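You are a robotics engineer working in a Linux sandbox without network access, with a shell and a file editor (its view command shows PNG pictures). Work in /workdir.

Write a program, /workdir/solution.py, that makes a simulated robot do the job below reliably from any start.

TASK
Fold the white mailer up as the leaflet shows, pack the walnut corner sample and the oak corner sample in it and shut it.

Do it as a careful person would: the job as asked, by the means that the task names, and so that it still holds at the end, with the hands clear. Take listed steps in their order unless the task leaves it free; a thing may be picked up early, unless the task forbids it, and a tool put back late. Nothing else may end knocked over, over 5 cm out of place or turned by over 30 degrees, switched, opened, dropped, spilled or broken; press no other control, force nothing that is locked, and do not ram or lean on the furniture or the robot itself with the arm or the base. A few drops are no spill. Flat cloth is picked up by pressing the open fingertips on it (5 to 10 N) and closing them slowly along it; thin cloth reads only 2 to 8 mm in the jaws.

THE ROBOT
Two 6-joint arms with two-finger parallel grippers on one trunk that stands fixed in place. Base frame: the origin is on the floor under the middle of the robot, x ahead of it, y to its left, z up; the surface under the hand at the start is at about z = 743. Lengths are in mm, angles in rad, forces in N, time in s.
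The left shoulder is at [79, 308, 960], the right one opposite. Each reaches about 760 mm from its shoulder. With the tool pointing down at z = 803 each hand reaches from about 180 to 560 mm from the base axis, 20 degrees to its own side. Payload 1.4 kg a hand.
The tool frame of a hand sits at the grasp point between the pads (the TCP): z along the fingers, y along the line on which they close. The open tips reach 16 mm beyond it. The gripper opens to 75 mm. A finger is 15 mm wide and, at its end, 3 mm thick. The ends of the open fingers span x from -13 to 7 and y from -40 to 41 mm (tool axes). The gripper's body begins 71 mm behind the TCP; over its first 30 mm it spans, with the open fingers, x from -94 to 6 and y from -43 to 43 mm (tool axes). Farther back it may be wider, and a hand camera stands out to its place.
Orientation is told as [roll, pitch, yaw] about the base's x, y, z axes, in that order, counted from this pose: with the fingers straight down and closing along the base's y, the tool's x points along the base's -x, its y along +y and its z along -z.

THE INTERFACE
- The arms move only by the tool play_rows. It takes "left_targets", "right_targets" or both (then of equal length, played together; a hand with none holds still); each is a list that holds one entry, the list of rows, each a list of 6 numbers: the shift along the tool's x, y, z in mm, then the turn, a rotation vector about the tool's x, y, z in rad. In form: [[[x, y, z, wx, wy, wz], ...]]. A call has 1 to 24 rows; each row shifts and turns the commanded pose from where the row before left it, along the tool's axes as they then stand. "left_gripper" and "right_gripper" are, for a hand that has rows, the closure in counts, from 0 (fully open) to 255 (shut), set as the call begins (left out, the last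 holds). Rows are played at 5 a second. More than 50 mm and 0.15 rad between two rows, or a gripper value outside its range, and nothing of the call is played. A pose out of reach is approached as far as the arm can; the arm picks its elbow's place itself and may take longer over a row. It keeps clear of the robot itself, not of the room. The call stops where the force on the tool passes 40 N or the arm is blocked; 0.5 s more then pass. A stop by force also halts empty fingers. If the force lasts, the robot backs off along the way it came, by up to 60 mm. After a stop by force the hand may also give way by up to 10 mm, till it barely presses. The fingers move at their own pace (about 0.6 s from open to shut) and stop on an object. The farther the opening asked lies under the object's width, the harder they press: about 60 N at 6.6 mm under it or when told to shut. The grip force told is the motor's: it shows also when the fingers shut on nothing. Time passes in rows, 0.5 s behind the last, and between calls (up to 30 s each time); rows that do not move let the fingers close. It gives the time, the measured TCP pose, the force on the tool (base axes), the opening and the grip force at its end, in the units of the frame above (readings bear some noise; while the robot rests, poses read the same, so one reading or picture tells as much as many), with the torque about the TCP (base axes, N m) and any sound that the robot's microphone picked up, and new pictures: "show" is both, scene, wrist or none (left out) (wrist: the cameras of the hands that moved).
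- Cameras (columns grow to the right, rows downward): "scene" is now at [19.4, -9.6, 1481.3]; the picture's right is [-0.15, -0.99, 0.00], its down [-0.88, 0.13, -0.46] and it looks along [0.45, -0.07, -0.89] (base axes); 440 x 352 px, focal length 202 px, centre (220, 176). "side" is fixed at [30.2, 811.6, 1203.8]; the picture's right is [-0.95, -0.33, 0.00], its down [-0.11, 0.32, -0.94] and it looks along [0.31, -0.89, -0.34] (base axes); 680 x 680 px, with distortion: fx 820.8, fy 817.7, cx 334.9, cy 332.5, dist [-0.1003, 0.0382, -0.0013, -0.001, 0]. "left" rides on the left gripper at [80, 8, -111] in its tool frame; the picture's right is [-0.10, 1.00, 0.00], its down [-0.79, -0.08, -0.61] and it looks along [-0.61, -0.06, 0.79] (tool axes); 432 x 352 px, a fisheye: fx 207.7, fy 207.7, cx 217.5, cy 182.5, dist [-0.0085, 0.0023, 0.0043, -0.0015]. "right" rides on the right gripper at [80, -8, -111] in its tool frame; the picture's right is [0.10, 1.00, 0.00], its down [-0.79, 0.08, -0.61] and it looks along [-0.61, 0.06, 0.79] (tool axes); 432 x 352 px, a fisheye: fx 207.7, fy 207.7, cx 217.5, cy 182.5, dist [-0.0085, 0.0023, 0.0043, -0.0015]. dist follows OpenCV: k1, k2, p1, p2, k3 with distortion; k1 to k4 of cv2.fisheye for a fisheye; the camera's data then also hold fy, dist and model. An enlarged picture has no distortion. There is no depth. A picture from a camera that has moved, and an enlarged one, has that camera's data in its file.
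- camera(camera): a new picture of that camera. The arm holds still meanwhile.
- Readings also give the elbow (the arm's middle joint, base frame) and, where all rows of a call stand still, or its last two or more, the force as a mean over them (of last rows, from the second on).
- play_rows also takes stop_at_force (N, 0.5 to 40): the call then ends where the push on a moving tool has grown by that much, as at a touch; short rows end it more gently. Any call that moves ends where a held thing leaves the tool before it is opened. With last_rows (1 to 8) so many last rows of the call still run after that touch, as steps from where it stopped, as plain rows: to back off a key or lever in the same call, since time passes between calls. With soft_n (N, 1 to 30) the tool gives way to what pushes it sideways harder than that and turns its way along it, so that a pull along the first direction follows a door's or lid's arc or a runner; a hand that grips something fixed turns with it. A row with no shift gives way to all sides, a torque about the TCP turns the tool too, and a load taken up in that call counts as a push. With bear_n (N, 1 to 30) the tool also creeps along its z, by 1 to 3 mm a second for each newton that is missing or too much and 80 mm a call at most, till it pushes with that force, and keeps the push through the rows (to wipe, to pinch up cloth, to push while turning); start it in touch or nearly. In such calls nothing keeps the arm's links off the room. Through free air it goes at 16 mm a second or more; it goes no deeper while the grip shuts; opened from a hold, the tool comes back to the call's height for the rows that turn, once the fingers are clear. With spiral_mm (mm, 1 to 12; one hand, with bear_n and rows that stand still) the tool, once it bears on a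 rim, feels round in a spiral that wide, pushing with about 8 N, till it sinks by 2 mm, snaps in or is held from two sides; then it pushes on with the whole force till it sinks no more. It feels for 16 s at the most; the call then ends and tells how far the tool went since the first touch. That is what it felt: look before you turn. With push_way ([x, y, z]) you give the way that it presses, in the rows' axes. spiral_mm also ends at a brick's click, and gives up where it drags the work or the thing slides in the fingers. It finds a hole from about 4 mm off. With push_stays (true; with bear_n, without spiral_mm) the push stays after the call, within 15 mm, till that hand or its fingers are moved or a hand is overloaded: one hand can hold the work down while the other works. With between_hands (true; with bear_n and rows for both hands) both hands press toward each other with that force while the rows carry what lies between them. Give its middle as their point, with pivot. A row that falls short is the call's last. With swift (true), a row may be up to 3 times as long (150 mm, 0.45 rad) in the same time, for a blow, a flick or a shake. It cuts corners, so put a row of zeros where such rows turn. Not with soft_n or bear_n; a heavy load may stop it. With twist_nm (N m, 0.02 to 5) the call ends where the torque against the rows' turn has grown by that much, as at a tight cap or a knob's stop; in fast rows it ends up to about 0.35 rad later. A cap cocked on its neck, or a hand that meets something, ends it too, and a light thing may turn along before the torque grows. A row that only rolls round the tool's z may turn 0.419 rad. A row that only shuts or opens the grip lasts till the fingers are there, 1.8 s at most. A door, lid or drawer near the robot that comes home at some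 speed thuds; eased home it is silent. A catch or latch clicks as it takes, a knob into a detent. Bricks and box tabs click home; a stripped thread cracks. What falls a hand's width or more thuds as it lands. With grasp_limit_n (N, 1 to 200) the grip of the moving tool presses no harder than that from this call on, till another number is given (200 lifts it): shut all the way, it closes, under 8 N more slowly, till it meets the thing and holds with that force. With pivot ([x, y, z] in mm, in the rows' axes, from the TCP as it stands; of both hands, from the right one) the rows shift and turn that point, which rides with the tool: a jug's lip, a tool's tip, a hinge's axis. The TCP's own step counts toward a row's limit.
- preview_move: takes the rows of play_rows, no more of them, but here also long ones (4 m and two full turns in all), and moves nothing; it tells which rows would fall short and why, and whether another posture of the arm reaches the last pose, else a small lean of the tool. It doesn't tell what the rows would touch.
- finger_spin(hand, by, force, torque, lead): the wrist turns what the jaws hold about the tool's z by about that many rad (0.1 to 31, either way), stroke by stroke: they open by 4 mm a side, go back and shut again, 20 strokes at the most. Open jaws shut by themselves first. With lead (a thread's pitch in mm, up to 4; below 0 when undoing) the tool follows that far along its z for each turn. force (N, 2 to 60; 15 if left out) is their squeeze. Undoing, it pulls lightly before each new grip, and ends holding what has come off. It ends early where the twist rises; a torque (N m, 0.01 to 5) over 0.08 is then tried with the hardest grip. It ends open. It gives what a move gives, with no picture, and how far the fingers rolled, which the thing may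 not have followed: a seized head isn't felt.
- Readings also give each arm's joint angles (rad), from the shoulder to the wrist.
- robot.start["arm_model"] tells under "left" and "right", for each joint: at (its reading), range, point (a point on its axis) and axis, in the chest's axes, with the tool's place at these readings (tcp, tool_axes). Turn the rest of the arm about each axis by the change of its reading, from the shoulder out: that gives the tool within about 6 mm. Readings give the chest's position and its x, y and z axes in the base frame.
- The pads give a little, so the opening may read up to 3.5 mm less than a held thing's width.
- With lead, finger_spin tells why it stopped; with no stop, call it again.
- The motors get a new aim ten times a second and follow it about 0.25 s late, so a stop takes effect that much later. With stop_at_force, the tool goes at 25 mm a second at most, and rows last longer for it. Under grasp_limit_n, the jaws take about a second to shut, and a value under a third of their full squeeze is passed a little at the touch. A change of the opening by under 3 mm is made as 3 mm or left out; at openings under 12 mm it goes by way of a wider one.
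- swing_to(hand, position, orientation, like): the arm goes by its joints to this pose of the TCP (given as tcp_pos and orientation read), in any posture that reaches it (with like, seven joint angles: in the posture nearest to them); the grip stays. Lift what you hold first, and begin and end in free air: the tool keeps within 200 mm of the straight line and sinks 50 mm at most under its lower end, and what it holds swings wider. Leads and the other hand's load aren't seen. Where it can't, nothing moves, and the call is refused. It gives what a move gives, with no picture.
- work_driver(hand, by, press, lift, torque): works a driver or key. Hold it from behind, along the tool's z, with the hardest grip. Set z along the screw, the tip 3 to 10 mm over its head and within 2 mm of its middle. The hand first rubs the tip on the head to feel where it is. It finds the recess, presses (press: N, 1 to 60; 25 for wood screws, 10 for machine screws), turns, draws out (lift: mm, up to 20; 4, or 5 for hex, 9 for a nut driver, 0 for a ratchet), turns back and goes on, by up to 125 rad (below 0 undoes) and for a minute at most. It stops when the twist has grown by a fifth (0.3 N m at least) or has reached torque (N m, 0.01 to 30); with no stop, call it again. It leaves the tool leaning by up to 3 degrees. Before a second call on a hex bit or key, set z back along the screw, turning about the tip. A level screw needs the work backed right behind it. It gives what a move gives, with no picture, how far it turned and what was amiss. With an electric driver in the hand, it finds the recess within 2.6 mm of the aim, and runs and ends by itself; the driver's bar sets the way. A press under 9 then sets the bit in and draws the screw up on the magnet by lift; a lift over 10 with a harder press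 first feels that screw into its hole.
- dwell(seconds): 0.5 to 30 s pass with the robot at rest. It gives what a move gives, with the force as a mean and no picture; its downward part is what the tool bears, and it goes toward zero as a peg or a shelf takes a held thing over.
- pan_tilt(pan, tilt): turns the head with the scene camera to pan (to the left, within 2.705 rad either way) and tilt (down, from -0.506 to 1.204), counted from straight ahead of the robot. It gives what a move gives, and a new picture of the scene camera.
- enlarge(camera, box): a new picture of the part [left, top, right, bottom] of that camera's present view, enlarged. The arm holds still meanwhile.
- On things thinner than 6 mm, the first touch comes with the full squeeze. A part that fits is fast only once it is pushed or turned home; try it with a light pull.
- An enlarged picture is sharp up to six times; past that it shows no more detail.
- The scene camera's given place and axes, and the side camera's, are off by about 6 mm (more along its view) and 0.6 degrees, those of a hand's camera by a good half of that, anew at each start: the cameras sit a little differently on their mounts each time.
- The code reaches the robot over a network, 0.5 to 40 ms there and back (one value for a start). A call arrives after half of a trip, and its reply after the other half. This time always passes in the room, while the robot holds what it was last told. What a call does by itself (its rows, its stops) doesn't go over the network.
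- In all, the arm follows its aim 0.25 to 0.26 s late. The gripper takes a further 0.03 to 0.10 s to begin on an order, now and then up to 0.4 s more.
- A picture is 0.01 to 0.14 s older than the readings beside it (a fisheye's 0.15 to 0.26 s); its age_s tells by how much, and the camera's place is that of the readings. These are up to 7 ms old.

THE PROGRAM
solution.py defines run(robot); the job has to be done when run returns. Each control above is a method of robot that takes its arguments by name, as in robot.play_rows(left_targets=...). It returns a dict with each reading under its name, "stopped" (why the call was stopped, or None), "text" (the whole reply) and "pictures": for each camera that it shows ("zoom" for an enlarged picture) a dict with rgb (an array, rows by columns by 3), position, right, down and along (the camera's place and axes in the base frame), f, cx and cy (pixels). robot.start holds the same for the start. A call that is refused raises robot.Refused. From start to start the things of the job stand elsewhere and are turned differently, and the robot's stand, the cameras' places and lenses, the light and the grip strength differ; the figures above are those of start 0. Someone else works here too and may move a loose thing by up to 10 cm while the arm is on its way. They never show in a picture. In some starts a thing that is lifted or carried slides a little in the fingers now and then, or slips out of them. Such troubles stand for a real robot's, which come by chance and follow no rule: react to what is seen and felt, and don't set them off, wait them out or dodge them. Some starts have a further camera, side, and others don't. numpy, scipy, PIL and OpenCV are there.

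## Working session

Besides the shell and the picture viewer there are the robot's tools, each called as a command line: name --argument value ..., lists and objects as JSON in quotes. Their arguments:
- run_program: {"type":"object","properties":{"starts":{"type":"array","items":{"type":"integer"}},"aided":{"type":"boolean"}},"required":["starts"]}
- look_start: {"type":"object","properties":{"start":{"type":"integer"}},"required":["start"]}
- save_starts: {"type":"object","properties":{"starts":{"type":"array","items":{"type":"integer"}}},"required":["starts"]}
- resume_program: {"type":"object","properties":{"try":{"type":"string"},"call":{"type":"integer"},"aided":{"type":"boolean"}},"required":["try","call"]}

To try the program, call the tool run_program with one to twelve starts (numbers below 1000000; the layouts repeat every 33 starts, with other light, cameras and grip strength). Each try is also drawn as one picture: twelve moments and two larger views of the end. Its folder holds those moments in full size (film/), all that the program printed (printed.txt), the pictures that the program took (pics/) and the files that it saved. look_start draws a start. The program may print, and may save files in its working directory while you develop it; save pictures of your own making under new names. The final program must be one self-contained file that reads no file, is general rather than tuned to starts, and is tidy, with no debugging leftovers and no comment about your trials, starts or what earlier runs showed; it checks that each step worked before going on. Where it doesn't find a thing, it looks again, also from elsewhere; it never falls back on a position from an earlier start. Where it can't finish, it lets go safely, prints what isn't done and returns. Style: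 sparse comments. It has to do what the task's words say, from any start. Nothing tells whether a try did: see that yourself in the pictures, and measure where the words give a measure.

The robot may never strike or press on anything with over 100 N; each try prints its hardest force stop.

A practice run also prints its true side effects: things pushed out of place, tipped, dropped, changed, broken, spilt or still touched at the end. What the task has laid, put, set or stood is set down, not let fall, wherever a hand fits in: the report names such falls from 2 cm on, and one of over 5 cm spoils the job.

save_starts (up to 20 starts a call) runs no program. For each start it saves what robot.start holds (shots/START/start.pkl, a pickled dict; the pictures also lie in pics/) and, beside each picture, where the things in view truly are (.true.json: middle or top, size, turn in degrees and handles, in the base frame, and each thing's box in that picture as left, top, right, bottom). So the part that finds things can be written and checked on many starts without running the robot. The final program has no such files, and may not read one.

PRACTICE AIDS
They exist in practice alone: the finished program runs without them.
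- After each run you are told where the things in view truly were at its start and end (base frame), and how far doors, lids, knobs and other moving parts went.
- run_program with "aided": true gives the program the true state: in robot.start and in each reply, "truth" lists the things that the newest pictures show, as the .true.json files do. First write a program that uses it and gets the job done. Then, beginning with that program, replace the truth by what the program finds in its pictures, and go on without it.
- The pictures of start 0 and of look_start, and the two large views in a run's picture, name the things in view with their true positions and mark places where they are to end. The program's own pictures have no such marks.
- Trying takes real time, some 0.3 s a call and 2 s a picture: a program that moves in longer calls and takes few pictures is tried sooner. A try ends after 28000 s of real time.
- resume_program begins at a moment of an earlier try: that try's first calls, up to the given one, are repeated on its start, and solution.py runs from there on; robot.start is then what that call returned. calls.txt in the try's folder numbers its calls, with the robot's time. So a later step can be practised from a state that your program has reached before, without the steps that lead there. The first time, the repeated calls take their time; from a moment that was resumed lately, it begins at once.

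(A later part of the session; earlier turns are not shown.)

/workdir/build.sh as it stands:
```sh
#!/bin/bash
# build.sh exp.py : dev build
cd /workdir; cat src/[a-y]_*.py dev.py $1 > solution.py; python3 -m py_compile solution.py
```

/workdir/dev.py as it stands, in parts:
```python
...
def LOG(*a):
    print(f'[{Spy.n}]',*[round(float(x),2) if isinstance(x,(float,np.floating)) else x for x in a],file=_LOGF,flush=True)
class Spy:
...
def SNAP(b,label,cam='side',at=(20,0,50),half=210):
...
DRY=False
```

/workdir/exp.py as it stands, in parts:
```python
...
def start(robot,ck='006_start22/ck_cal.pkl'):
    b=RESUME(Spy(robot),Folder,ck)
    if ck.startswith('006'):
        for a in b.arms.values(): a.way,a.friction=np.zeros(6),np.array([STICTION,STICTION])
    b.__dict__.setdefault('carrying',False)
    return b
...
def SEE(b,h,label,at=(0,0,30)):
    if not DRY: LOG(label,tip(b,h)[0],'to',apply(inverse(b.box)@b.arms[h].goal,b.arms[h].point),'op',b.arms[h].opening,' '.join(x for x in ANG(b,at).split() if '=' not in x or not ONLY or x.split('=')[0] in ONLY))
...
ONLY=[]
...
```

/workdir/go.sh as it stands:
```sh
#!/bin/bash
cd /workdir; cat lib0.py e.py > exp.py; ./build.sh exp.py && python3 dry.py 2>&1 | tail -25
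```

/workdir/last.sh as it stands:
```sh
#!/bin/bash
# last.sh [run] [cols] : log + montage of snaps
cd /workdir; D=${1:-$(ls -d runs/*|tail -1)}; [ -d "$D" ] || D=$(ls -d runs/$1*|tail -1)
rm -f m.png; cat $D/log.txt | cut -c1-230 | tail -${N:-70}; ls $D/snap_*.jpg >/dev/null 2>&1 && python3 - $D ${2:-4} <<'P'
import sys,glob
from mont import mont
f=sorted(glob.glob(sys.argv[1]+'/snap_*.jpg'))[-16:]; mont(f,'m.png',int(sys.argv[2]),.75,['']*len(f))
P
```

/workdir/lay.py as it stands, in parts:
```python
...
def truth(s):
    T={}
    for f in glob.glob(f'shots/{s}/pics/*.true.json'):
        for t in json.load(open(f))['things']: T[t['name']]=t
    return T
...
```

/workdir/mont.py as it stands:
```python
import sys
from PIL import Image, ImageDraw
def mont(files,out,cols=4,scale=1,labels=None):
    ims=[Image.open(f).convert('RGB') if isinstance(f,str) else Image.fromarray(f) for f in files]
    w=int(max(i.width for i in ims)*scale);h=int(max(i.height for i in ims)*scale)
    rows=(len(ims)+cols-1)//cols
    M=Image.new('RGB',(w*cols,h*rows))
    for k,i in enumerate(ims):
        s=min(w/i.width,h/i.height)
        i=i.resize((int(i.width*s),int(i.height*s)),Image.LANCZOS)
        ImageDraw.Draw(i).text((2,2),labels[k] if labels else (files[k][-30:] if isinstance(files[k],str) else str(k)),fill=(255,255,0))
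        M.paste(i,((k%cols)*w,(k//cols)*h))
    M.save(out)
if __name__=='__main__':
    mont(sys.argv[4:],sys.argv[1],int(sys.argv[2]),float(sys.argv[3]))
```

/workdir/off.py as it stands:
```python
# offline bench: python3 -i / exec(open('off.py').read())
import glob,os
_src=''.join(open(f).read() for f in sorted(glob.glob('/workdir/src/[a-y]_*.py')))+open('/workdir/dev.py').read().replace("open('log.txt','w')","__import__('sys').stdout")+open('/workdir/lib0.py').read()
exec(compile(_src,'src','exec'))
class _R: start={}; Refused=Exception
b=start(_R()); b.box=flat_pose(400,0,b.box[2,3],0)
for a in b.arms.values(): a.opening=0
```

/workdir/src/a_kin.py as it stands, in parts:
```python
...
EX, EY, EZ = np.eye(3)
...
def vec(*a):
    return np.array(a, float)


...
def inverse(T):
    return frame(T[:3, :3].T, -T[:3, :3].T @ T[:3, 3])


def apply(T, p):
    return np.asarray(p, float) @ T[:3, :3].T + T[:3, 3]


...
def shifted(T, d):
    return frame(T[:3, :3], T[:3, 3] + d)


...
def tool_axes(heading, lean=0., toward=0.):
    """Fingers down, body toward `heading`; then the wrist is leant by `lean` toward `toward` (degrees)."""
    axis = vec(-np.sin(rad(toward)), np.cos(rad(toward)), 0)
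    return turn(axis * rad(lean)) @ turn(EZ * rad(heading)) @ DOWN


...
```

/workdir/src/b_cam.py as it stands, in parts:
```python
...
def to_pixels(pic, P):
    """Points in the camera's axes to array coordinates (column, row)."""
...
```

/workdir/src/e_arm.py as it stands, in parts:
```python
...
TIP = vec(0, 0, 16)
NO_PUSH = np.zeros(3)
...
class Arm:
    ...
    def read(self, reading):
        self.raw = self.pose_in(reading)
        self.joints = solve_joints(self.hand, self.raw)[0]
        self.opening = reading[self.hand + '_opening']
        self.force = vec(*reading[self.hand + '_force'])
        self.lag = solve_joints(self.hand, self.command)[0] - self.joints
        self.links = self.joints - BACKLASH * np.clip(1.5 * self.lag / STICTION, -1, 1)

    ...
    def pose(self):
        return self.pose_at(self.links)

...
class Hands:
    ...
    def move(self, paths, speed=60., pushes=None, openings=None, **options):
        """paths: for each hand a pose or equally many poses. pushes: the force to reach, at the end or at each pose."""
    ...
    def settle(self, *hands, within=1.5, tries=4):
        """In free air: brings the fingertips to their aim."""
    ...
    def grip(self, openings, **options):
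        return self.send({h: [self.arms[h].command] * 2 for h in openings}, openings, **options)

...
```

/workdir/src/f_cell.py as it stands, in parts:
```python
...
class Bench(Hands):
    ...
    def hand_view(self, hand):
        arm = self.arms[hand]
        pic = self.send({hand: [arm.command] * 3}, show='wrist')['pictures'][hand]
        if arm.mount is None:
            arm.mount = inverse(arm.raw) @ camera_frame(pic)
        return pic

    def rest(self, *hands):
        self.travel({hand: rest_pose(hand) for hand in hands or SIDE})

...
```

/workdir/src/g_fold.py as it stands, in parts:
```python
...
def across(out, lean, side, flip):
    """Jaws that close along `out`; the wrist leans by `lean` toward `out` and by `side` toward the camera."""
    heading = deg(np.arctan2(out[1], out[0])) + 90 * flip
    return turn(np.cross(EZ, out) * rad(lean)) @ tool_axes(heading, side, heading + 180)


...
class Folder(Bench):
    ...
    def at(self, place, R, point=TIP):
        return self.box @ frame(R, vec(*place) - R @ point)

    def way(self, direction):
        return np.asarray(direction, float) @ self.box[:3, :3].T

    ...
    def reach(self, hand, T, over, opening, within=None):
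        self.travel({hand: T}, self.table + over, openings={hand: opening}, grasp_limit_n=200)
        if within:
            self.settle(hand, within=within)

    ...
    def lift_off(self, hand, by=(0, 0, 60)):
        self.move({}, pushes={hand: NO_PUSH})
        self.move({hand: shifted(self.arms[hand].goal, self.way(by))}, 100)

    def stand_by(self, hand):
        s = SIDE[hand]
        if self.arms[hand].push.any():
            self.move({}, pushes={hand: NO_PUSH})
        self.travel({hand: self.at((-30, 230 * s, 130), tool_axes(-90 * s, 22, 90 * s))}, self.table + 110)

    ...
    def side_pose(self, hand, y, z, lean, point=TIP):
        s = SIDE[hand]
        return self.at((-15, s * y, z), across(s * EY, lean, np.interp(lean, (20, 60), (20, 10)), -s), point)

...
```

View /workdir/start0/pics/000_scene.png

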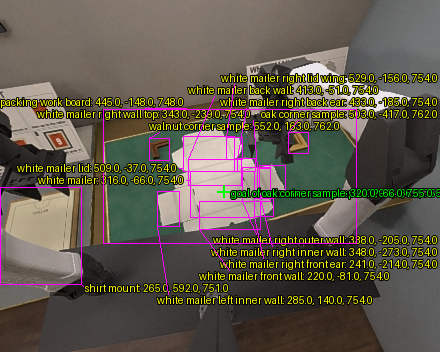

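```bash
cd /workdir && cat runs/063_start22/log.txt | cut -c1-200 | tail -18; ls runs/063_start22/*.pkl; cat > e.py <<'E'
def run(robot):
    b=start(robot,'063_start22/ck_290.pkl'); ONLY.extend('front back Louter Ltop Linner Lfe Lbe'.split())
    S=lambda t:SEE(b,L,t,(0,100,50))
    for f in (24,32,45,200):
        r=b.grip({L:0},grasp_limit_n=f); S(f'{f} {r["left_grasp_force"]}')
    SNAP(b,'1sq',L); SNAP(b,'1sq','side',(0,100,40),110)
    for op in (14,30): b.grip({L:op}); S('open')
    SNAP(b,'1open',L)
E
./go.sh
```

```text
[265] [3, 18, 17, 36] 51 0.0 [-17.  107.1  59.7] to [-15.  106.4  61.1] op 50.2 (393,25,8) t0 back=86 front=92 Linner=19 Louter=90 Ltop=3
[267] [15, 30, 17, 34] 51 0.0 [-16.8 103.   59.3] to [-15.  102.6  58.4] op 50.2 (393,25,8) t0 back=86 front=92 Linner=30 Louter=90 Ltop=11
[269] [35, 38, 17, 30] 50 0.2 [-16.3  99.2  53.6] to [-15.   99.1  52.5] op 50.5 (393,25,8) t0 back=86 front=92 Linner=37 Louter=90 Ltop=30
[271] [60, 40, 16, 26] 46 1.1 [-16.   99.4  48.9] to [-15.   98.   45.6] op 46.7 (393,25,8) t0 back=86 front=92 Linner=39 Louter=90 Ltop=46
[273] [80, 35, 15, 23] 43 4.1 [-15.8  99.5  44.2] to [-15.   98.5  41.2] op 43.7 (393,25,8) t0 back=86 front=92 Linner=40 Louter=90 Ltop=59
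[275] [95, 28, 15, 22] 40 5.9 [-15.7 100.   36.3] to [-15.   98.9  38.9] op 40.7 (393,25,8) t0 back=86 front=91 Linner=32 Louter=90 Ltop=91
[276] STOPPED stopped in row 7 (left hand): the held thing left the tool; the comman [-0.7, -0.1, 0.8] [0.4, 0.2, 2.5]
[278] [95, 40, 28, 24] 35 2.1 [-16.4  95.7  32.2] to [-15.   95.2  33.9] op 35.3 (393,24,8) t0 back=87 front=91 Linner=39 Louter=89 Ltop=98
[280] [92, 58, 50, 14] 35 1.8 [-15.7  92.3  17.8] to [-15.   92.5  17.2] op 35.3 (393,24,8) t0 back=87 front=91 Linner=51 Louter=89 Ltop=98
[281] SNAP 1a
[283] lean [-16.4  98.7  14. ] to [-15.  97.  13.] op 34.6 (393,24,8) t0 back=87 front=91 Linner=61 Louter=89 Ltop=98
[285] close [-16.1 100.   14.9] to [-15. 105.  14.] op 27.0 (393,24,8) t0 back=87 front=91 Linner=67 Louter=89 Ltop=95
[287] shut [-15.   99.9  16.4] to [-15. 105.  14.] op 21.7 (393,24,8) t0 back=87 front=91 Linner=78 Louter=89 Ltop=87
[289] shut [-15.1 100.1  16.4] to [-15. 105.  14.] op 20.5 (393,24,8) t0 back=87 front=91 Linner=80 Louter=89 Ltop=85
[290] SNAP 1sq
[292] open [-15.1 100.2  16.4] to [-15. 105.  14.] op 20.1 (393,24,8) t0 back=87 front=91 Linner=82 Louter=89 Ltop=84
[294] open [-15.6 102.4  15.8] to [-15. 105.  14.] op 30.4 (393,24,8) t0 back=87 front=91 Linner=79 Louter=89 Ltop=85
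[295] SNAP 1open
runs/063_start22/ck_281.pkl
runs/063_start22/ck_290.pkl
runs/063_start22/ck_295.pkl
dry ok
```

resume_program --try "063_start22" --call 290 --aided true

```text
start 22: the program ran to its end; ended at 449 s after 15 calls; force stops 0; side effects: sample mailer right front ear is still touched; sample mailer right back ear is still touched; picture: runs/064_start22/film.png
truly, at the start (base frame, mm): white mailer middle [394.0, 32.0, 758.0], turned -81.0 degrees; walnut corner sample middle [514.0, 326.0, 766.0], turned -88.0 degrees; white mailer inside top [398.0, 32.0, 759.0], turned -81.0 degrees; oak corner sample middle [520.0, -260.0, 766.0], turned -50.0 degrees; white mailer left front ear middle [277.0, 150.0, 758.0], turned to -0.0 degrees (shut 90.0, open 0.0); white mailer left outer wall middle [372.0, 170.0, 758.0], turned to 0.0 degrees (shut 90.0, open 0.0); white mailer left wall top middle [366.0, 204.0, 758.0], turned to -0.0 degrees (shut 90.0, open 0.0); white mailer left inner wall middle [361.0, 238.0, 758.0], turned to -0.0 degrees (shut 90.0, open 0.0); white mailer front wall middle [297.0, 16.0, 758.0], turned to 0.0 degrees (shut 90.0, open 0.0); white mailer left back ear middle [468.0, 180.0, 758.0], turned to 0.0 degrees (shut 90.0, open 0.0); white mailer back wall middle [491.0, 47.0, 758.0], turned to 0.0 degrees (shut 90.0, open 0.0); white mailer right front ear middle [320.0, -117.0, 758.0], turned to -0.0 degrees (shut 90.0, open 0.0); white mailer left lid wing middle [568.0, 182.0, 758.0], turned to 0.0 degrees (shut 90.0, open 0.0); white mailer right outer wall middle [416.0, -106.0, 758.0], turned to 0.0 degrees (shut 90.0, open 0.0); white mailer lid middle [586.0, 63.0, 758.0], turned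 to -0.0 degrees (shut 90.0, open 0.0); packing work board middle [523.0, -49.0, 752.0], turned -81.0 degrees
truly, at the end (base frame, mm): white mailer middle [393.0, 24.0, 758.0], turned -82.0 degrees; walnut corner sample middle [514.0, 326.0, 766.0], turned -88.0 degrees; white mailer inside top [397.0, 25.0, 759.0], turned -82.0 degrees; oak corner sample middle [520.0, -260.0, 766.0], turned -50.0 degrees; white mailer left front ear middle [344.0, 124.0, 787.0], turned to 89.6 degrees (shut 90.0, open 0.0); white mailer left outer wall middle [379.0, 132.0, 790.0], turned to 89.9 degrees (shut 90.0, open 0.0); white mailer left inner wall middle [380.0, 125.0, 792.0], turned to 109.2 degrees (shut 90.0, open 0.0); white mailer left wall top middle [379.0, 129.0, 822.0], turned to 69.4 degrees (shut 90.0, open 0.0); white mailer left back ear middle [417.0, 134.0, 789.0], turned to 89.6 degrees (shut 90.0, open 0.0); white mailer right front ear middle [363.0, -67.0, 788.0], turned to 127.4 degrees (shut 90.0, open 0.0); white mailer right back ear middle [445.0, -62.0, 789.0], turned to 114.8 degrees (shut 90.0, open 0.0); white mailer front wall middle [328.0, 16.0, 789.0], turned to 91.4 degrees (shut 90.0, open 0.0); white mailer back wall middle [460.0, 33.0, 790.0], turned to 87.5 degrees (shut 90.0, open 0.0); white mailer right outer wall middle [411.0, -114.0, 758.0], turned to 0.2 degrees (shut 90.0, open 0.0); white mailer lid middle [466.0, 34.0, 886.0], turned to -1.3 degrees (shut 90.0, open 0.0); white mailer right lid wing middle [482.0, -86.0, 887.0], turned to 0.0 degrees (shut 90.0, open 0.0)
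truly, parts that move: white mailer left front ear turns from 90 (shut) to 0 (open) degrees: -0 at the start, -0 to 90 on the way, 89.6 at the end; white mailer left outer wall turns from 90 (shut) to 0 (open) degrees: 0 at the start, 0 to 90.4 on the way, 89.9 at the end; white mailer left wall top turns from 90 (shut) to 0 (open) degrees: -0 at the start, -0 to 98 on the way, 69.4 at the end; white mailer left inner wall turns from 90 (shut) to 0 (open) degrees: -0 at the start, -0 to 110.2 on the way, 109.2 at the end; white mailer front wall turns from 90 (shut) to 0 (open) degrees: 0 at the start, 0 to 92 on the way, 91.4 at the end; white mailer left back ear turns from 90 (shut) to 0 (open) degrees: 0 at the start, 0 to 90 on the way, 89.6 at the end; white mailer back wall turns from 90 (shut) to 0 (open) degrees: 0 at the start, 0 to 87.5 on the way, 87.5 at the end; white mailer right front ear turns from 90 (shut) to 0 (open) degrees: -0 at the start, -0 to 127.4 on the way, 127.4 at the end
```

```bash
cd /workdir && N=20 ./last.sh "" 3
```

```text
[292] 24 20.1 [-15.2 100.7  16.3] to [-15. 105.  14.] op 19.4 (393,24,8) t0 back=87 front=91 Lbe=90 Lfe=90 Linner=85 Louter=89 Ltop=82
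[294] 32 27.4 [-15.2 100.9  16.3] to [-15. 105.  14.] op 18.6 (393,24,8) t0 back=87 front=91 Lbe=90 Lfe=90 Linner=87 Louter=89 Ltop=81
[296] 45 24.4 [-14.6 105.7  16.8] to [-15. 105.  14.] op 9.1 (393,24,8) t0 back=87 front=91 Lbe=90 Lfe=90 Linner=110 Louter=90 Ltop=70
[298] 200 51.6 [-14.5 106.1  16.8] to [-15. 105.  14.] op 8.7 (393,24,8) t0 back=87 front=91 Lbe=90 Lfe=90 Linner=110 Louter=90 Ltop=70
[299] SNAP 1sq
[300] SNAP 1sq
[302] open [-14.9 105.5  16.5] to [-15. 105.  14.] op 14.4 (393,24,8) t0 back=88 front=91 Lbe=90 Lfe=90 Linner=109 Louter=90 Ltop=69
[304] open [-14.8 105.4  16.5] to [-15. 105.  14.] op 29.6 (393,24,8) t0 back=88 front=91 Lbe=90 Lfe=90 Linner=109 Louter=90 Ltop=69
[305] SNAP 1open
```

```bash
cd /workdir; cat > e.py <<'E'
def run(robot):
    b=start(robot,'064_start22/ck_305.pkl'); ONLY.extend('front back Louter Ltop Linner Lfe Lbe'.split())
    S=lambda t:SEE(b,L,t,(0,100,50))
    b.move({L:shifted(b.arms[L].goal,70*EZ)},60,{L:NO_PUSH})
    Rm=tool_axes(90,0,90)
    Rm=tool_axes(-90,0,90)
    b.arms[L].point=TIP
    b.reach(L,b.at((0,104,78),Rm),70,0,1.2); S('above')
    b.move({L:b.at((0,104,66),Rm)},20); S('on')
    for f in (5,10,15,20,25,30,35):
        b.move({},pushes={L:-f*EZ}); S(f)
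    SNAP(b,'1sq',L); SNAP(b,'1sq','side',(0,100,40),110)
    b.lift_off(L); S('off'); LOG(b.heard)
    b.grip({R:75}); b.lift_off(R); S('off')
    SNAP(b,'1open','scene')
E
./go.sh
```

```text
dry ok
```

resume_program --try "064_start22" --call 305 --aided true

```text
start 22: the program ran to its end; ended at 474 s after 34 calls; force stops 0; side effects: none; picture: runs/065_start22/film.png
truly, at the start (base frame, mm): white mailer middle [394.0, 32.0, 758.0], turned -81.0 degrees; walnut corner sample middle [514.0, 326.0, 766.0], turned -88.0 degrees; white mailer inside top [398.0, 32.0, 759.0], turned -81.0 degrees; oak corner sample middle [520.0, -260.0, 766.0], turned -50.0 degrees; white mailer left front ear middle [277.0, 150.0, 758.0], turned to -0.0 degrees (shut 90.0, open 0.0); white mailer left outer wall middle [372.0, 170.0, 758.0], turned to 0.0 degrees (shut 90.0, open 0.0); white mailer left wall top middle [366.0, 204.0, 758.0], turned to -0.0 degrees (shut 90.0, open 0.0); white mailer left inner wall middle [361.0, 238.0, 758.0], turned to -0.0 degrees (shut 90.0, open 0.0); white mailer front wall middle [297.0, 16.0, 758.0], turned to 0.0 degrees (shut 90.0, open 0.0); white mailer left back ear middle [468.0, 180.0, 758.0], turned to 0.0 degrees (shut 90.0, open 0.0); white mailer back wall middle [491.0, 47.0, 758.0], turned to 0.0 degrees (shut 90.0, open 0.0); white mailer right front ear middle [320.0, -117.0, 758.0], turned to -0.0 degrees (shut 90.0, open 0.0); white mailer left lid wing middle [568.0, 182.0, 758.0], turned to 0.0 degrees (shut 90.0, open 0.0); white mailer right outer wall middle [416.0, -106.0, 758.0], turned to 0.0 degrees (shut 90.0, open 0.0); white mailer lid middle [586.0, 63.0, 758.0], turned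 to -0.0 degrees (shut 90.0, open 0.0); packing work board middle [523.0, -49.0, 752.0], turned -81.0 degrees
truly, at the end (base frame, mm): white mailer middle [401.0, 9.0, 758.0], turned -83.0 degrees; walnut corner sample middle [514.0, 326.0, 766.0], turned -88.0 degrees; white mailer inside top [405.0, 10.0, 759.0], turned -83.0 degrees; oak corner sample middle [520.0, -260.0, 766.0], turned -50.0 degrees; white mailer left lid wing middle [446.0, 136.0, 887.0], turned to 9.9 degrees (shut 90.0, open 0.0); white mailer left wall top middle [389.0, 114.0, 822.0], turned to 69.6 degrees (shut 90.0, open 0.0); white mailer lid middle [464.0, 17.0, 886.0], turned to 0.4 degrees (shut 90.0, open 0.0); white mailer right lid wing middle [478.0, -103.0, 887.0], turned to -0.0 degrees (shut 90.0, open 0.0); white mailer right front ear middle [373.0, -97.0, 791.0], turned to 94.9 degrees (shut 90.0, open 0.0); white mailer left inner wall middle [389.0, 109.0, 792.0], turned to 106.8 degrees (shut 90.0, open 0.0); white mailer left outer wall middle [388.0, 117.0, 790.0], turned to 89.7 degrees (shut 90.0, open 0.0); white mailer left front ear middle [349.0, 109.0, 791.0], turned to 89.6 degrees (shut 90.0, open 0.0); white mailer front wall middle [331.0, 1.0, 789.0], turned to 83.6 degrees (shut 90.0, open 0.0); white mailer right back ear middle [450.0, -96.0, 788.0], turned to 78.8 degrees (shut 90.0, open 0.0); white mailer back wall middle [466.0, 17.0, 790.0], turned to 91.2 degrees (shut 90.0, open 0.0); white mailer tuck flap middle [461.0, 17.0, 979.0], turned to -0.2 degrees (shut 90.0, open 0.0)
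truly, parts that move: white mailer left front ear turns from 90 (shut) to 0 (open) degrees: -0 at the start, -0 to 89.6 on the way, 89.6 at the end; white mailer left outer wall turns from 90 (shut) to 0 (open) degrees: 0 at the start, 0 to 90 on the way, 89.7 at the end; white mailer left wall top turns from 90 (shut) to 0 (open) degrees: -0 at the start, -0 to 85.4 on the way, 69.6 at the end; white mailer left inner wall turns from 90 (shut) to 0 (open) degrees: -0 at the start, -0 to 110.2 on the way, 106.8 at the end; white mailer front wall turns from 90 (shut) to 0 (open) degrees: 0 at the start, 0 to 91.4 on the way, 83.6 at the end; white mailer left back ear turns from 90 (shut) to 0 (open) degrees: 0 at the start, 0 to 89.6 on the way, 89.6 at the end; white mailer back wall turns from 90 (shut) to 0 (open) degrees: 0 at the start, 0 to 91.4 on the way, 91.2 at the end; white mailer right front ear turns from 90 (shut) to 0 (open) degrees: -0 at the start, -0 to 169.9 on the way, 94.9 at the end
```

```bash
cd /workdir && N=20 ./last.sh "" 3
```

```text
[313] above [ -0.2 103.3  82. ] to [ -0. 104.  78.] op 0.0 (393,24,8) t0 back=88 front=91 Lbe=90 Lfe=90 Linner=109 Louter=90 Ltop=70
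[315] on [ -2.1 103.7  64.9] to [ -0. 104.  66.] op 0.0 (393,24,8) t0 back=88 front=91 Lbe=90 Lfe=90 Linner=109 Louter=90 Ltop=70
[317] 5 [ -1.9 104.1  64.6] to [ -0. 104.  66.] op 0.0 (393,24,8) t0 back=88 front=91 Lbe=90 Lfe=90 Linner=108 Louter=90 Ltop=70
[319] 10 [ -2.5 103.7  64. ] to [ -0. 104.  66.] op 0.0 (393,24,8) t0 back=88 front=91 Lbe=90 Lfe=90 Linner=108 Louter=90 Ltop=70
[321] 15 [ -3.  103.   63.2] to [ -0. 104.  66.] op 0.0 (393,24,8) t0 back=88 front=91 Lbe=90 Lfe=90 Linner=108 Louter=90 Ltop=70
[323] 20 [ -3.1 104.1  62.4] to [ -0. 104.  66.] op 0.0 (393,24,8) t0 back=88 front=91 Lbe=90 Lfe=90 Linner=108 Louter=90 Ltop=70
[325] 25 [ -4.7 105.   59.9] to [ -0. 104.  66.] op 0.0 (393,24,8) t0 back=88 front=91 Lbe=90 Lfe=90 Linner=108 Louter=90 Ltop=70
[327] 30 [ -6.1 105.2  56.9] to [ -0. 104.  66.] op 0.0 (393,24,8) t0 back=88 front=91 Lbe=90 Lfe=90 Linner=108 Louter=90 Ltop=70
[329] 35 [ -6.7 104.9  56.4] to [ -0. 104.  66.] op 0.0 (393,24,8) t0 back=88 front=91 Lbe=90 Lfe=90 Linner=108 Louter=90 Ltop=70
[330] SNAP 1sq
[331] SNAP 1sq
[334] off [  1.9 102.3 126.3] to [ -0. 104. 126.] op 0.0 (393,24,8) t0 back=88 front=91 Lbe=90 Linner=108 Louter=90 Ltop=70
[334] 
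[338] off [ -1.7 105.7 126.7] to [ -0. 104. 126.] op 0.0 (401,9,7) t0 back=91 front=84 Lbe=90 Lfe=90 Linner=107 Louter=90 Ltop=70
[339] SNAP 1open
```

View /workdir/m.png

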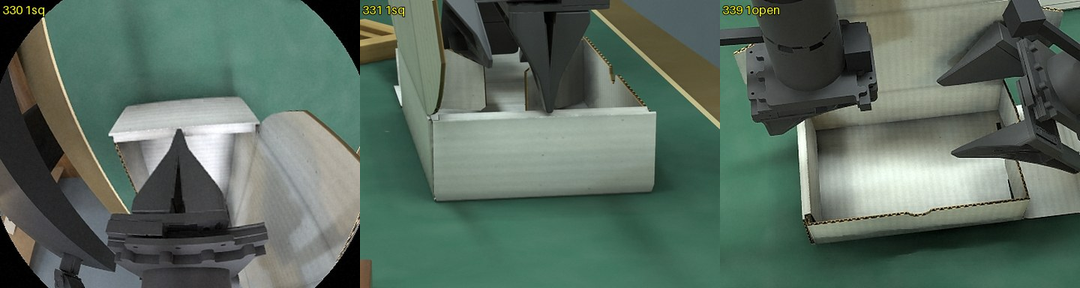

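```bash
cd /workdir && grep -i -E "click|sound|thud" runs/06[45]_start22/calls.txt | head; cat >> lib0.py <<'E'
def ZOOM(b,h,p,r,label):
    if DRY: return
    from PIL import Image, ImageDraw
    pic=b.hand_view(h); u,v=to_pixels(pic,apply(inverse(b.arms[h].camera)@b.box,p)); u=np.clip(u,r,432-r); v=np.clip(v,.8*r,352-.8*r)
    q=b.robot.enlarge(camera=h,box=[int(u-r),int(v-.8*r),int(u+r),int(v+.8*r)])['pictures']['zoom']
    im=Image.fromarray(q['rgb']).resize((480,384),Image.LANCZOS); ImageDraw.Draw(im).text((3,3),f'{Spy.n} {label}',fill=(255,255,0),font_size=16,stroke_width=1,stroke_fill=(0,0,0))
    im.save(f'snap_{Spy.n:04d}.jpg',quality=88)
E
cat > e.py <<'E'
def run(robot):
    b=start(robot,'065_start22/ck_339.pkl'); ONLY.extend('front back Louter Ltop Linner Lfe Lbe'.split())
    b.look(); b.stand_by(R); b.rest(R)
    b.reach(L,b.at((-5,100,72),tool_axes(90,12,-90)),100,75,2)
    ZOOM(b,L,(0,101,2),90,'tabs'); ZOOM(b,L,(35,101,2),36,'tab'); ZOOM(b,L,(-35,101,2),36,'tab')
    b.rest(L)
    b.reach(R,b.at((35,-225,12),tool_axes(90,35,-90)),130,75,2)
    ZOOM(b,R,(35,-241,0),36,'flat tab')
    b.reach(R,b.at((-5,-241,8),tool_axes(0,30,180)),30,75,2) if 0 else None
    b.reach(R,b.at((-20,-140,12),tool_axes(90,25,-90)),30,20,2)
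    ZOOM(b,R,(35,-102,0),36,'slot')
E
./go.sh
```

```text
TIGHT ['run:1087', 'reach:748', 'travel:613'] left joint -34 slab 148 board 153 gap 347 [ -30.   26.  103.   58.   11. -128.] [ -5. 100.  72.]
TIGHT ['run:1089', 'rest:654', 'travel:613'] left joint -34 slab 148 board 153 gap 357 [ -30.   26.  103.   58.   11. -128.] [ -5. 100.  72.]
dry ok
```

resume_program --try "065_start22" --call 339 --aided true

```text
start 22: the program crashed; ended at 487 s after 6 calls; force stops 0; side effects: none; picture: runs/066_start22/film.png
truly, at the start (base frame, mm): white mailer middle [394.0, 32.0, 758.0], turned -81.0 degrees; walnut corner sample middle [514.0, 326.0, 766.0], turned -88.0 degrees; white mailer inside top [398.0, 32.0, 759.0], turned -81.0 degrees; oak corner sample middle [520.0, -260.0, 766.0], turned -50.0 degrees; white mailer left front ear middle [277.0, 150.0, 758.0], turned to -0.0 degrees (shut 90.0, open 0.0); white mailer left outer wall middle [372.0, 170.0, 758.0], turned to 0.0 degrees (shut 90.0, open 0.0); white mailer left wall top middle [366.0, 204.0, 758.0], turned to -0.0 degrees (shut 90.0, open 0.0); white mailer left inner wall middle [361.0, 238.0, 758.0], turned to -0.0 degrees (shut 90.0, open 0.0); white mailer front wall middle [297.0, 16.0, 758.0], turned to 0.0 degrees (shut 90.0, open 0.0); white mailer left back ear middle [468.0, 180.0, 758.0], turned to 0.0 degrees (shut 90.0, open 0.0); white mailer back wall middle [491.0, 47.0, 758.0], turned to 0.0 degrees (shut 90.0, open 0.0); white mailer right front ear middle [320.0, -117.0, 758.0], turned to -0.0 degrees (shut 90.0, open 0.0); white mailer left lid wing middle [568.0, 182.0, 758.0], turned to 0.0 degrees (shut 90.0, open 0.0); white mailer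 right outer wall middle [416.0, -106.0, 758.0], turned to 0.0 degrees (shut 90.0, open 0.0); white mailer lid middle [586.0, 63.0, 758.0], turned to -0.0 degrees (shut 90.0, open 0.0); packing work board middle [523.0, -49.0, 752.0], turned -81.0 degrees
truly, at the end (base frame, mm): white mailer middle [414.0, 9.0, 758.0], turned -76.0 degrees; walnut corner sample middle [514.0, 326.0, 766.0], turned -88.0 degrees; white mailer inside top [417.0, 10.0, 759.0], turned -76.0 degrees; oak corner sample middle [522.0, -262.0, 766.0], turned -54.0 degrees; white mailer left lid wing middle [443.0, 140.0, 887.0], turned to 9.9 degrees (shut 90.0, open 0.0); white mailer left wall top middle [388.0, 111.0, 822.0], turned to 69.6 degrees (shut 90.0, open 0.0); white mailer left inner wall middle [390.0, 106.0, 792.0], turned to 106.7 degrees (shut 90.0, open 0.0); white mailer left outer wall middle [388.0, 114.0, 790.0], turned to 89.7 degrees (shut 90.0, open 0.0); white mailer left front ear middle [349.0, 101.0, 791.0], turned to 89.6 degrees (shut 90.0, open 0.0); white mailer lid middle [476.0, 24.0, 886.0], turned to 0.2 degrees (shut 90.0, open 0.0); white mailer tuck flap middle [474.0, 23.0, 979.0], turned to -0.2 degrees (shut 90.0, open 0.0); white mailer front wall middle [346.0, -8.0, 789.0], turned to 83.6 degrees (shut 90.0, open 0.0); white mailer back wall middle [478.0, 24.0, 790.0], turned to 91.0 degrees (shut 90.0, open 0.0); white mailer right front ear middle [399.0, -101.0, 791.0], turned to 93.6 degrees (shut 90.0, open 0.0); white mailer right lid wing middle [505.0, -93.0, 887.0], turned to -1.5 degrees (shut 90.0, open 0.0); white mailer right back ear middle [476.0, -90.0, 788.0], turned to 78.5 degrees (shut 90.0, open 0.0)
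truly, parts that move: white mailer left front ear turns from 90 (shut) to 0 (open) degrees: -0 at the start, -0 to 89.6 on the way, 89.6 at the end; white mailer left outer wall turns from 90 (shut) to 0 (open) degrees: 0 at the start, 0 to 89.9 on the way, 89.7 at the end; white mailer left wall top turns from 90 (shut) to 0 (open) degrees: -0 at the start, -0 to 70.3 on the way, 69.6 at the end; white mailer left inner wall turns from 90 (shut) to 0 (open) degrees: -0 at the start, -0 to 109.2 on the way, 106.7 at the end; white mailer front wall turns from 90 (shut) to 0 (open) degrees: 0 at the start, 0 to 91.4 on the way, 83.6 at the end; white mailer left back ear turns from 90 (shut) to 0 (open) degrees: 0 at the start, 0 to 89.6 on the way, 89.6 at the end; white mailer back wall turns from 90 (shut) to 0 (open) degrees: 0 at the start, 0 to 91.4 on the way, 91 at the end; white mailer right front ear turns from 90 (shut) to 0 (open) degrees: -0 at the start, -0 to 169.9 on the way, 93.6 at the end
Traceback (most recent call last):
  File "solution.py", line 1087, in run
    b.reach(L,b.at((-5,100,72),tool_axes(90,12,-90)),100,75,2)
    ~~~~~~~^^^^^^^^^^^^^^^^^^^^^^^^^^^^^^^^^^^^^^^^^^^^^^^^^^^
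  File "solution.py", line 748, in reach
    self.travel({hand: T}, self.table + over, openings={hand: opening}, grasp_limit_n=200)
    ~~~~~~~~~~~^^^^^^^^^^^^^^^^^^^^^^^^^^^^^^^^^^^^^^^^^^^^^^^^^^^^^^^^^^^^^^^^^^^^^^^^^^^
  File "solution.py", line 613, in travel
    return self.move(paths, speed, **options)
           ~~~~~~~~~^^^^^^^^^^^^^^^^^^^^^^^^^
  File "solution.py", line 572, in move
    raise Trouble(f'a pose is out of the {hand} hand\'s reach')
<run_path>.Trouble: a pose is out of the left hand's reach
```

```bash
cd /workdir && N=20 ./last.sh "" 3
```

```text
[341] look  (401,9,7) t0 back=91 front=84 Lbe=90 Lfe=90 Linner=107 Lwing=10 Louter=90 Ltop=70 Rbe=79 Rfe=95
```

View /workdir/m.png

```text
The path /workdir/m.png does not exist. Please provide a valid path.
```

```bash
cd /workdir && cat > e.py <<'E'
def run(robot):
    b=start(robot,'065_start22/ck_339.pkl'); ONLY.extend('front back Louter Ltop Linner Lfe Lbe'.split())
    b.look(); b.rest(L); b.move({R:shifted(b.arms[R].goal,b.way((-40,0,30)))})
    b.reach(R,b.at((-20,90,72),tool_axes(90,25,-90)),100,60,2)
    ZOOM(b,R,(0,101,2),90,'tabs'); ZOOM(b,R,(35,101,2),36,'tab'); ZOOM(b,R,(-35,101,2),36,'tab')
    b.reach(R,b.at((-20,-140,12),tool_axes(90,25,-90)),110,20,2)
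    ZOOM(b,R,(35,-102,0),36,'slot')
    b.reach(R,b.at((-35,-215,8),tool_axes(90,40,-90)),40,75,2)
    ZOOM(b,R,(-35,-241,0),36,'flat tab')
    b.reach(R,b.at((-30,-241,8),tool_axes(0,40,180)),40,75,2)
    ZOOM(b,R,(-46,-241,0),36,'flat tab')
E
./go.sh
```

```text
dry ok
```

resume_program --try "065_start22" --call 339 --aided true

```text
start 22: the program ran to its end; ended at 516 s after 37 calls; force stops 0; side effects: none; picture: runs/067_start22/film.png
truly, at the start (base frame, mm): white mailer middle [394.0, 32.0, 758.0], turned -81.0 degrees; walnut corner sample middle [514.0, 326.0, 766.0], turned -88.0 degrees; white mailer inside top [398.0, 32.0, 759.0], turned -81.0 degrees; oak corner sample middle [520.0, -260.0, 766.0], turned -50.0 degrees; white mailer left front ear middle [277.0, 150.0, 758.0], turned to -0.0 degrees (shut 90.0, open 0.0); white mailer left outer wall middle [372.0, 170.0, 758.0], turned to 0.0 degrees (shut 90.0, open 0.0); white mailer left wall top middle [366.0, 204.0, 758.0], turned to -0.0 degrees (shut 90.0, open 0.0); white mailer left inner wall middle [361.0, 238.0, 758.0], turned to -0.0 degrees (shut 90.0, open 0.0); white mailer front wall middle [297.0, 16.0, 758.0], turned to 0.0 degrees (shut 90.0, open 0.0); white mailer left back ear middle [468.0, 180.0, 758.0], turned to 0.0 degrees (shut 90.0, open 0.0); white mailer back wall middle [491.0, 47.0, 758.0], turned to 0.0 degrees (shut 90.0, open 0.0); white mailer right front ear middle [320.0, -117.0, 758.0], turned to -0.0 degrees (shut 90.0, open 0.0); white mailer left lid wing middle [568.0, 182.0, 758.0], turned to 0.0 degrees (shut 90.0, open 0.0); white mailer right outer wall middle [416.0, -106.0, 758.0], turned to 0.0 degrees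 (shut 90.0, open 0.0); white mailer lid middle [586.0, 63.0, 758.0], turned to -0.0 degrees (shut 90.0, open 0.0); packing work board middle [523.0, -49.0, 752.0], turned -81.0 degrees
truly, at the end (base frame, mm): white mailer middle [419.0, 31.0, 758.0], turned -70.0 degrees; walnut corner sample middle [514.0, 326.0, 766.0], turned -88.0 degrees; white mailer inside top [423.0, 32.0, 759.0], turned -70.0 degrees; oak corner sample middle [520.0, -260.0, 766.0], turned -50.0 degrees; white mailer right inner wall middle [489.0, -165.0, 767.0], turned to 15.0 degrees (shut 90.0, open 0.0); white mailer right wall top middle [477.0, -134.0, 758.0], turned to 0.9 degrees (shut 90.0, open 0.0); white mailer right outer wall middle [466.0, -101.0, 758.0], turned to 0.0 degrees (shut 90.0, open 0.0); white mailer right front ear middle [416.0, -80.0, 791.0], turned to 93.4 degrees (shut 90.0, open 0.0); white mailer right back ear middle [491.0, -61.0, 788.0], turned to 78.3 degrees (shut 90.0, open 0.0); packing work board middle [523.0, -49.0, 752.0], turned -81.0 degrees; white mailer right lid wing middle [521.0, -61.0, 887.0], turned to -0.0 degrees (shut 90.0, open 0.0); white mailer front wall middle [353.0, 8.0, 789.0], turned to 83.6 degrees (shut 90.0, open 0.0); white mailer left lid wing middle [436.0, 165.0, 887.0], turned to 9.9 degrees (shut 90.0, open 0.0); white mailer back wall middle [481.0, 53.0, 790.0], turned to 90.8 degrees (shut 90.0, open 0.0); white mailer lid middle [480.0, 53.0, 886.0], turned to -0.2 degrees (shut 90.0, open 0.0); white mailer left wall top middle [384.0, 130.0, 822.0], turned to 69.6 degrees (shut 90.0, open 0.0)
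truly, parts that move: white mailer left front ear turns from 90 (shut) to 0 (open) degrees: -0 at the start, -0 to 89.6 on the way, 89.6 at the end; white mailer left outer wall turns from 90 (shut) to 0 (open) degrees: 0 at the start, 0 to 89.7 on the way, 89.7 at the end; white mailer left wall top turns from 90 (shut) to 0 (open) degrees: -0 at the start, -0 to 69.6 on the way, 69.6 at the end; white mailer left inner wall turns from 90 (shut) to 0 (open) degrees: -0 at the start, -0 to 106.8 on the way, 106.6 at the end; white mailer front wall turns from 90 (shut) to 0 (open) degrees: 0 at the start, 0 to 83.6 on the way, 83.6 at the end; white mailer left back ear turns from 90 (shut) to 0 (open) degrees: 0 at the start, 0 to 0 on the way, 0 at the end; white mailer back wall turns from 90 (shut) to 0 (open) degrees: 0 at the start, 0 to 91.2 on the way, 90.8 at the end; white mailer right front ear turns from 90 (shut) to 0 (open) degrees: -0 at the start, -0 to 94.9 on the way, 93.4 at the end
```

```bash
cd /workdir && N=20 ./last.sh "" 3
```

```text
[341] look  (401,9,7) t0 back=91 front=84 Lfe=90 Linner=107 Lwing=10 Louter=90 Ltop=70 Rbe=79 Rfe=95
[345] TEXT the right forearm leant on something, up to 6 N
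```

View /workdir/m.png

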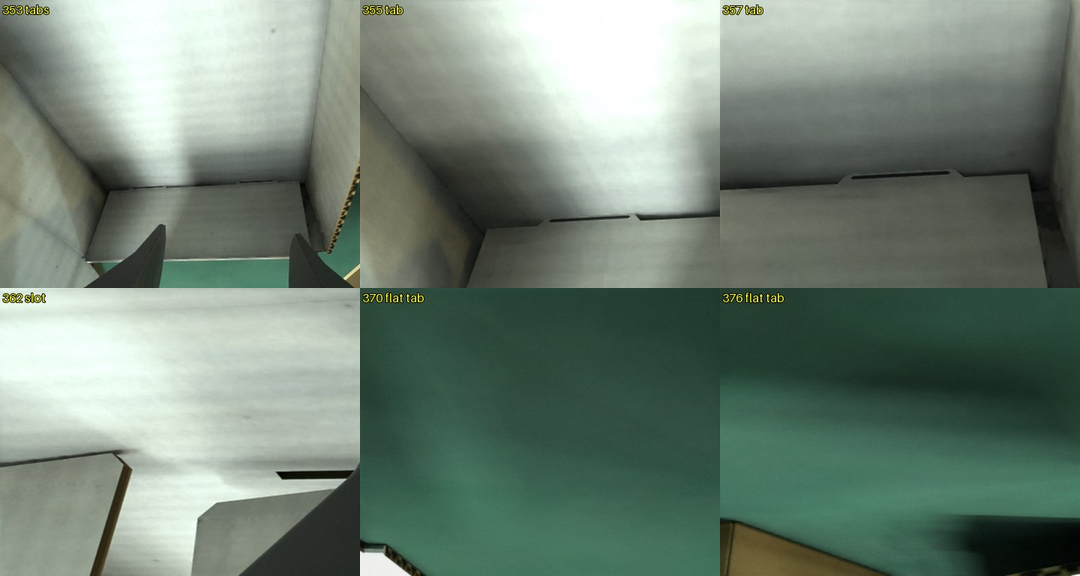

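```bash
cd /workdir && cat > e.py <<'E'
def run(robot):
    b=start(robot,'064_start22/ck_305.pkl'); ONLY.extend('Louter Ltop Linner'.split())
    S=lambda t:SEE(b,L,f'{t} {b.arms[L].force}',(0,100,50))
    b.move({L:shifted(b.arms[L].goal,70*EZ)},60,{L:NO_PUSH})
    Rm=tool_axes(-90,12,-90)
    Rm=tool_axes(-90,0,90)
    b.arms[L].point=TIP
    b.reach(L,b.at((0,99.5,78),Rm),70,0,1.2); S('above')
    b.move({L:b.at((0,99.5,66),Rm)},20); S('on'); ZOOM(b,L,(0,104,65),36,'on')
    try:
        for f in (10,20,30,35,40,45,50):
            b.move({},pushes={L:-f*EZ}); S(f)
    except Trouble: S('stop')
    ZOOM(b,L,(0,104,65),36,'pressed')
    b.lift_off(L); S('off'); LOG(b.heard); SNAP(b,'1sq','side',(0,100,40),110)
E
./go.sh
```

```text
dry ok
```

resume_program --try "064_start22" --call 305 --aided true

```text
start 22: the program ran to its end; ended at 471 s after 30 calls; force stops 1, the hardest at 44 N; side effects: sample mailer right front ear is still touched; sample mailer right back ear is still touched; picture: runs/068_start22/film.png
truly, at the start (base frame, mm): white mailer middle [394.0, 32.0, 758.0], turned -81.0 degrees; walnut corner sample middle [514.0, 326.0, 766.0], turned -88.0 degrees; white mailer inside top [398.0, 32.0, 759.0], turned -81.0 degrees; oak corner sample middle [520.0, -260.0, 766.0], turned -50.0 degrees; white mailer left front ear middle [277.0, 150.0, 758.0], turned to -0.0 degrees (shut 90.0, open 0.0); white mailer left outer wall middle [372.0, 170.0, 758.0], turned to 0.0 degrees (shut 90.0, open 0.0); white mailer left wall top middle [366.0, 204.0, 758.0], turned to -0.0 degrees (shut 90.0, open 0.0); white mailer left inner wall middle [361.0, 238.0, 758.0], turned to -0.0 degrees (shut 90.0, open 0.0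); white mailer front wall middle [297.0, 16.0, 758.0], turned to 0.0 degrees (shut 90.0, open 0.0); white mailer left back ear middle [468.0, 180.0, 758.0], turned to 0.0 degrees (shut 90.0, open 0.0); white mailer back wall middle [491.0, 47.0, 758.0], turned to 0.0 degrees (shut 90.0, open 0.0); white mailer right front ear middle [320.0, -117.0, 758.0], turned to -0.0 degrees (shut 90.0, open 0.0); white mailer left lid wing middle [568.0, 182.0, 758.0], turned to 0.0 degrees (shut 90.0, open 0.0); white mailer right outer wall middle [416.0, -106.0, 758.0], turned to 0.0 degrees (shut 90.0, open 0.0); white mailer lid middle [586.0, 63.0, 758.0], turned to -0.0 degrees (shut 90.0, open 0.0); packing work board middle [523.0, -49.0, 752.0], turned -81.0 degrees
truly, at the end (base frame, mm): white mailer middle [393.0, 24.0, 758.0], turned -82.0 degrees; walnut corner sample middle [514.0, 326.0, 766.0], turned -88.0 degrees; white mailer inside top [397.0, 25.0, 759.0], turned -82.0 degrees; oak corner sample middle [520.0, -260.0, 766.0], turned -50.0 degrees; white mailer right front ear middle [362.0, -67.0, 788.0], turned to 128.2 degrees (shut 90.0, open 0.0); white mailer right back ear middle [445.0, -62.0, 789.0], turned to 115.6 degrees (shut 90.0, open 0.0); white mailer left wall top middle [379.0, 128.0, 822.0], turned to 69.7 degrees (shut 90.0, open 0.0); white mailer left lid wing middle [446.0, 152.0, 888.0], turned to 9.9 degrees (shut 90.0, open 0.0); white mailer front wall middle [328.0, 15.0, 789.0], turned to 91.3 degrees (shut 90.0, open 0.0); white mailer back wall middle [460.0, 33.0, 790.0], turned to 87.5 degrees (shut 90.0, open 0.0); white mailer left inner wall middle [380.0, 124.0, 792.0], turned to 108.0 degrees (shut 90.0, open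 0.0); white mailer left outer wall middle [379.0, 132.0, 790.0], turned to 89.8 degrees (shut 90.0, open 0.0); white mailer right outer wall middle [411.0, -115.0, 758.0], turned to 0.2 degrees (shut 90.0, open 0.0); white mailer left back ear middle [417.0, 133.0, 789.0], turned to 89.6 degrees (shut 90.0, open 0.0); white mailer lid middle [466.0, 34.0, 886.0], turned to -1.3 degrees (shut 90.0, open 0.0); white mailer right lid wing middle [482.0, -86.0, 887.0], turned to 0.0 degrees (shut 90.0, open 0.0)
truly, parts that move: white mailer left front ear turns from 90 (shut) to 0 (open) degrees: -0 at the start, -0 to 89.6 on the way, 89.6 at the end; white mailer left outer wall turns from 90 (shut) to 0 (open) degrees: 0 at the start, 0 to 89.9 on the way, 89.8 at the end; white mailer left wall top turns from 90 (shut) to 0 (open) degrees: -0 at the start, -0 to 70.4 on the way, 69.7 at the end; white mailer left inner wall turns from 90 (shut) to 0 (open) degrees: -0 at the start, -0 to 109.2 on the way, 108 at the end; white mailer front wall turns from 90 (shut) to 0 (open) degrees: 0 at the start, 0 to 91.4 on the way, 91.3 at the end; white mailer left back ear turns from 90 (shut) to 0 (open) degrees: 0 at the start, 0 to 89.6 on the way, 89.6 at the end; white mailer back wall turns from 90 (shut) to 0 (open) degrees: 0 at the start, 0 to 87.6 on the way, 87.5 at the end; white mailer right front ear turns from 90 (shut) to 0 (open) degrees: -0 at the start, -0 to 128.2 on the way, 128.2 at the end
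```

```bash
cd /workdir && N=20 ./last.sh "" 3
```

```text
[313] above [-2.1  1.2 -2.5] [ -2.1 101.1  76. ] to [-0.  99.5 78. ] op 0.0 (393,24,8) t0 Linner=109 Louter=90 Ltop=70
[315] on [ 0.8 -0.7  4.7] [-1.4 99.2 65. ] to [-0.  99.5 66. ] op 0.0 (393,24,8) t0 Linner=109 Louter=90 Ltop=70
[319] 10 [ 0.7  0.  12.9] [-1.4 99.2 64.1] to [-0.  99.5 66. ] op 0.0 (393,24,8) t0 Linner=108 Louter=90 Ltop=70
[321] 20 [ 1.6 -0.3 24.3] [-3.6 99.3 61.9] to [-0.  99.5 66. ] op 0.0 (393,24,8) t0 Linner=108 Louter=90 Ltop=70
[323] 30 [-0.8  0.6 31.9] [ -5.2 101.1  57. ] to [-0.  99.5 66. ] op 0.0 (393,24,8) t0 Linner=108 Louter=90 Ltop=70
[325] 35 [-2.2  0.5 35.3] [ -5.1 101.2  56.4] to [-0.  99.5 66. ] op 0.0 (393,24,8) t0 Linner=108 Louter=90 Ltop=70
[327] 40 [-1.   1.  39.1] [ -5.8 100.6  55.6] to [-0.  99.5 66. ] op 0.0 (393,24,8) t0 Linner=108 Louter=90 Ltop=70
[328] STOPPED stopped in row 2 (left hand): the force on the tool passed its limit a [0.5, -0.4, 2.6] [0.8, -0.4, 2.4]
[329] stop [ 0.5 -0.4  2.6] [-1.2 98.9 64.4] to [-1.2 98.9 64.4] op 0.0 (393,24,8) t0 Linner=108 Louter=90 Ltop=70
[334] off [-1.1 -0.4 -3.6] [  1.4  99.2 118.2] to [ -1.2  99.  124.4] op 0.0 (393,24,8) t0 Linner=108 Louter=90 Ltop=70
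[334] 
[335] SNAP 1sq
```

View /workdir/m.png

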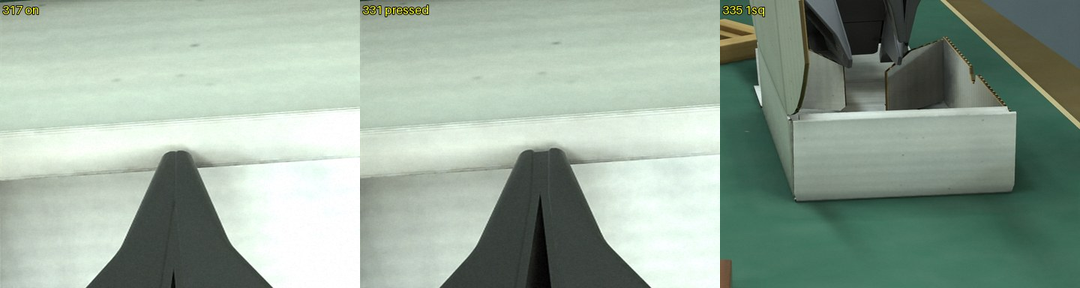

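```bash
cd /workdir && cat > e.py <<'E'
def run(robot):
    b=start(robot,'064_start22/ck_305.pkl'); ONLY.extend('Louter Ltop Linner'.split())
    S=lambda t:SEE(b,L,f'{t} {b.arms[L].force} {Spy.truth.get("left wall top",{}).get("now")} {Spy.truth.get("left inner wall",{}).get("now")}',(0,100,50))
    b.move({L:b.side_pose(L,105,26,0)},20,{L:NO_PUSH})
    b.grip({L:0},grasp_limit_n=30); S('sq30')
    b.grip({L:0},grasp_limit_n=10); S('sq10')
    b.move({L:b.side_pose(L,105,22,0)},20,{L:-12*EZ}); S('down')
    b.move({L:b.side_pose(L,105,22,0)},20,{L:-22*EZ}); S('down')
    b.move({},pushes={L:NO_PUSH}); b.grip({L:20}); S('open')
    P=vec(6,0,-71); pose=lambda z,side:b.at((-42,105,z),across(EY,0,side,-1),P)
    b.arms[L].point=P
    b.move({L:[pose(78,51)]},60); b.settle(L); S('tilted')
    b.grip({L:0},grasp_limit_n=6); S('sq6')
    b.move({L:pose(66,51)},20); S('on'); SNAP(b,'1on','side',(-30,100,40),150)
    try:
        for f in (10,20,28,35):
            b.move({},pushes={L:-f*EZ}); S(f)
    except Trouble: S('stop')
    SNAP(b,'1pressed','side',(-30,100,40),150)
    b.move({},pushes={L:NO_PUSH}); b.grip({L:20}); S('open')
    b.lift_off(L); S('off'); LOG(b.heard); SNAP(b,'1sq','side',(0,100,40),110)
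E
./go.sh; python3 -c "
exec(open('off.py').read())
R_=across(EY,0,51,-1); print(R_@vec(87,0,-115), R_@vec(0,0,16),R_@vec(6,0,-71))"
```

```text
dry ok
[-144.1    0.     4.8] [ 12.4  -0.  -10.1] [-59.   0.  40.]
```

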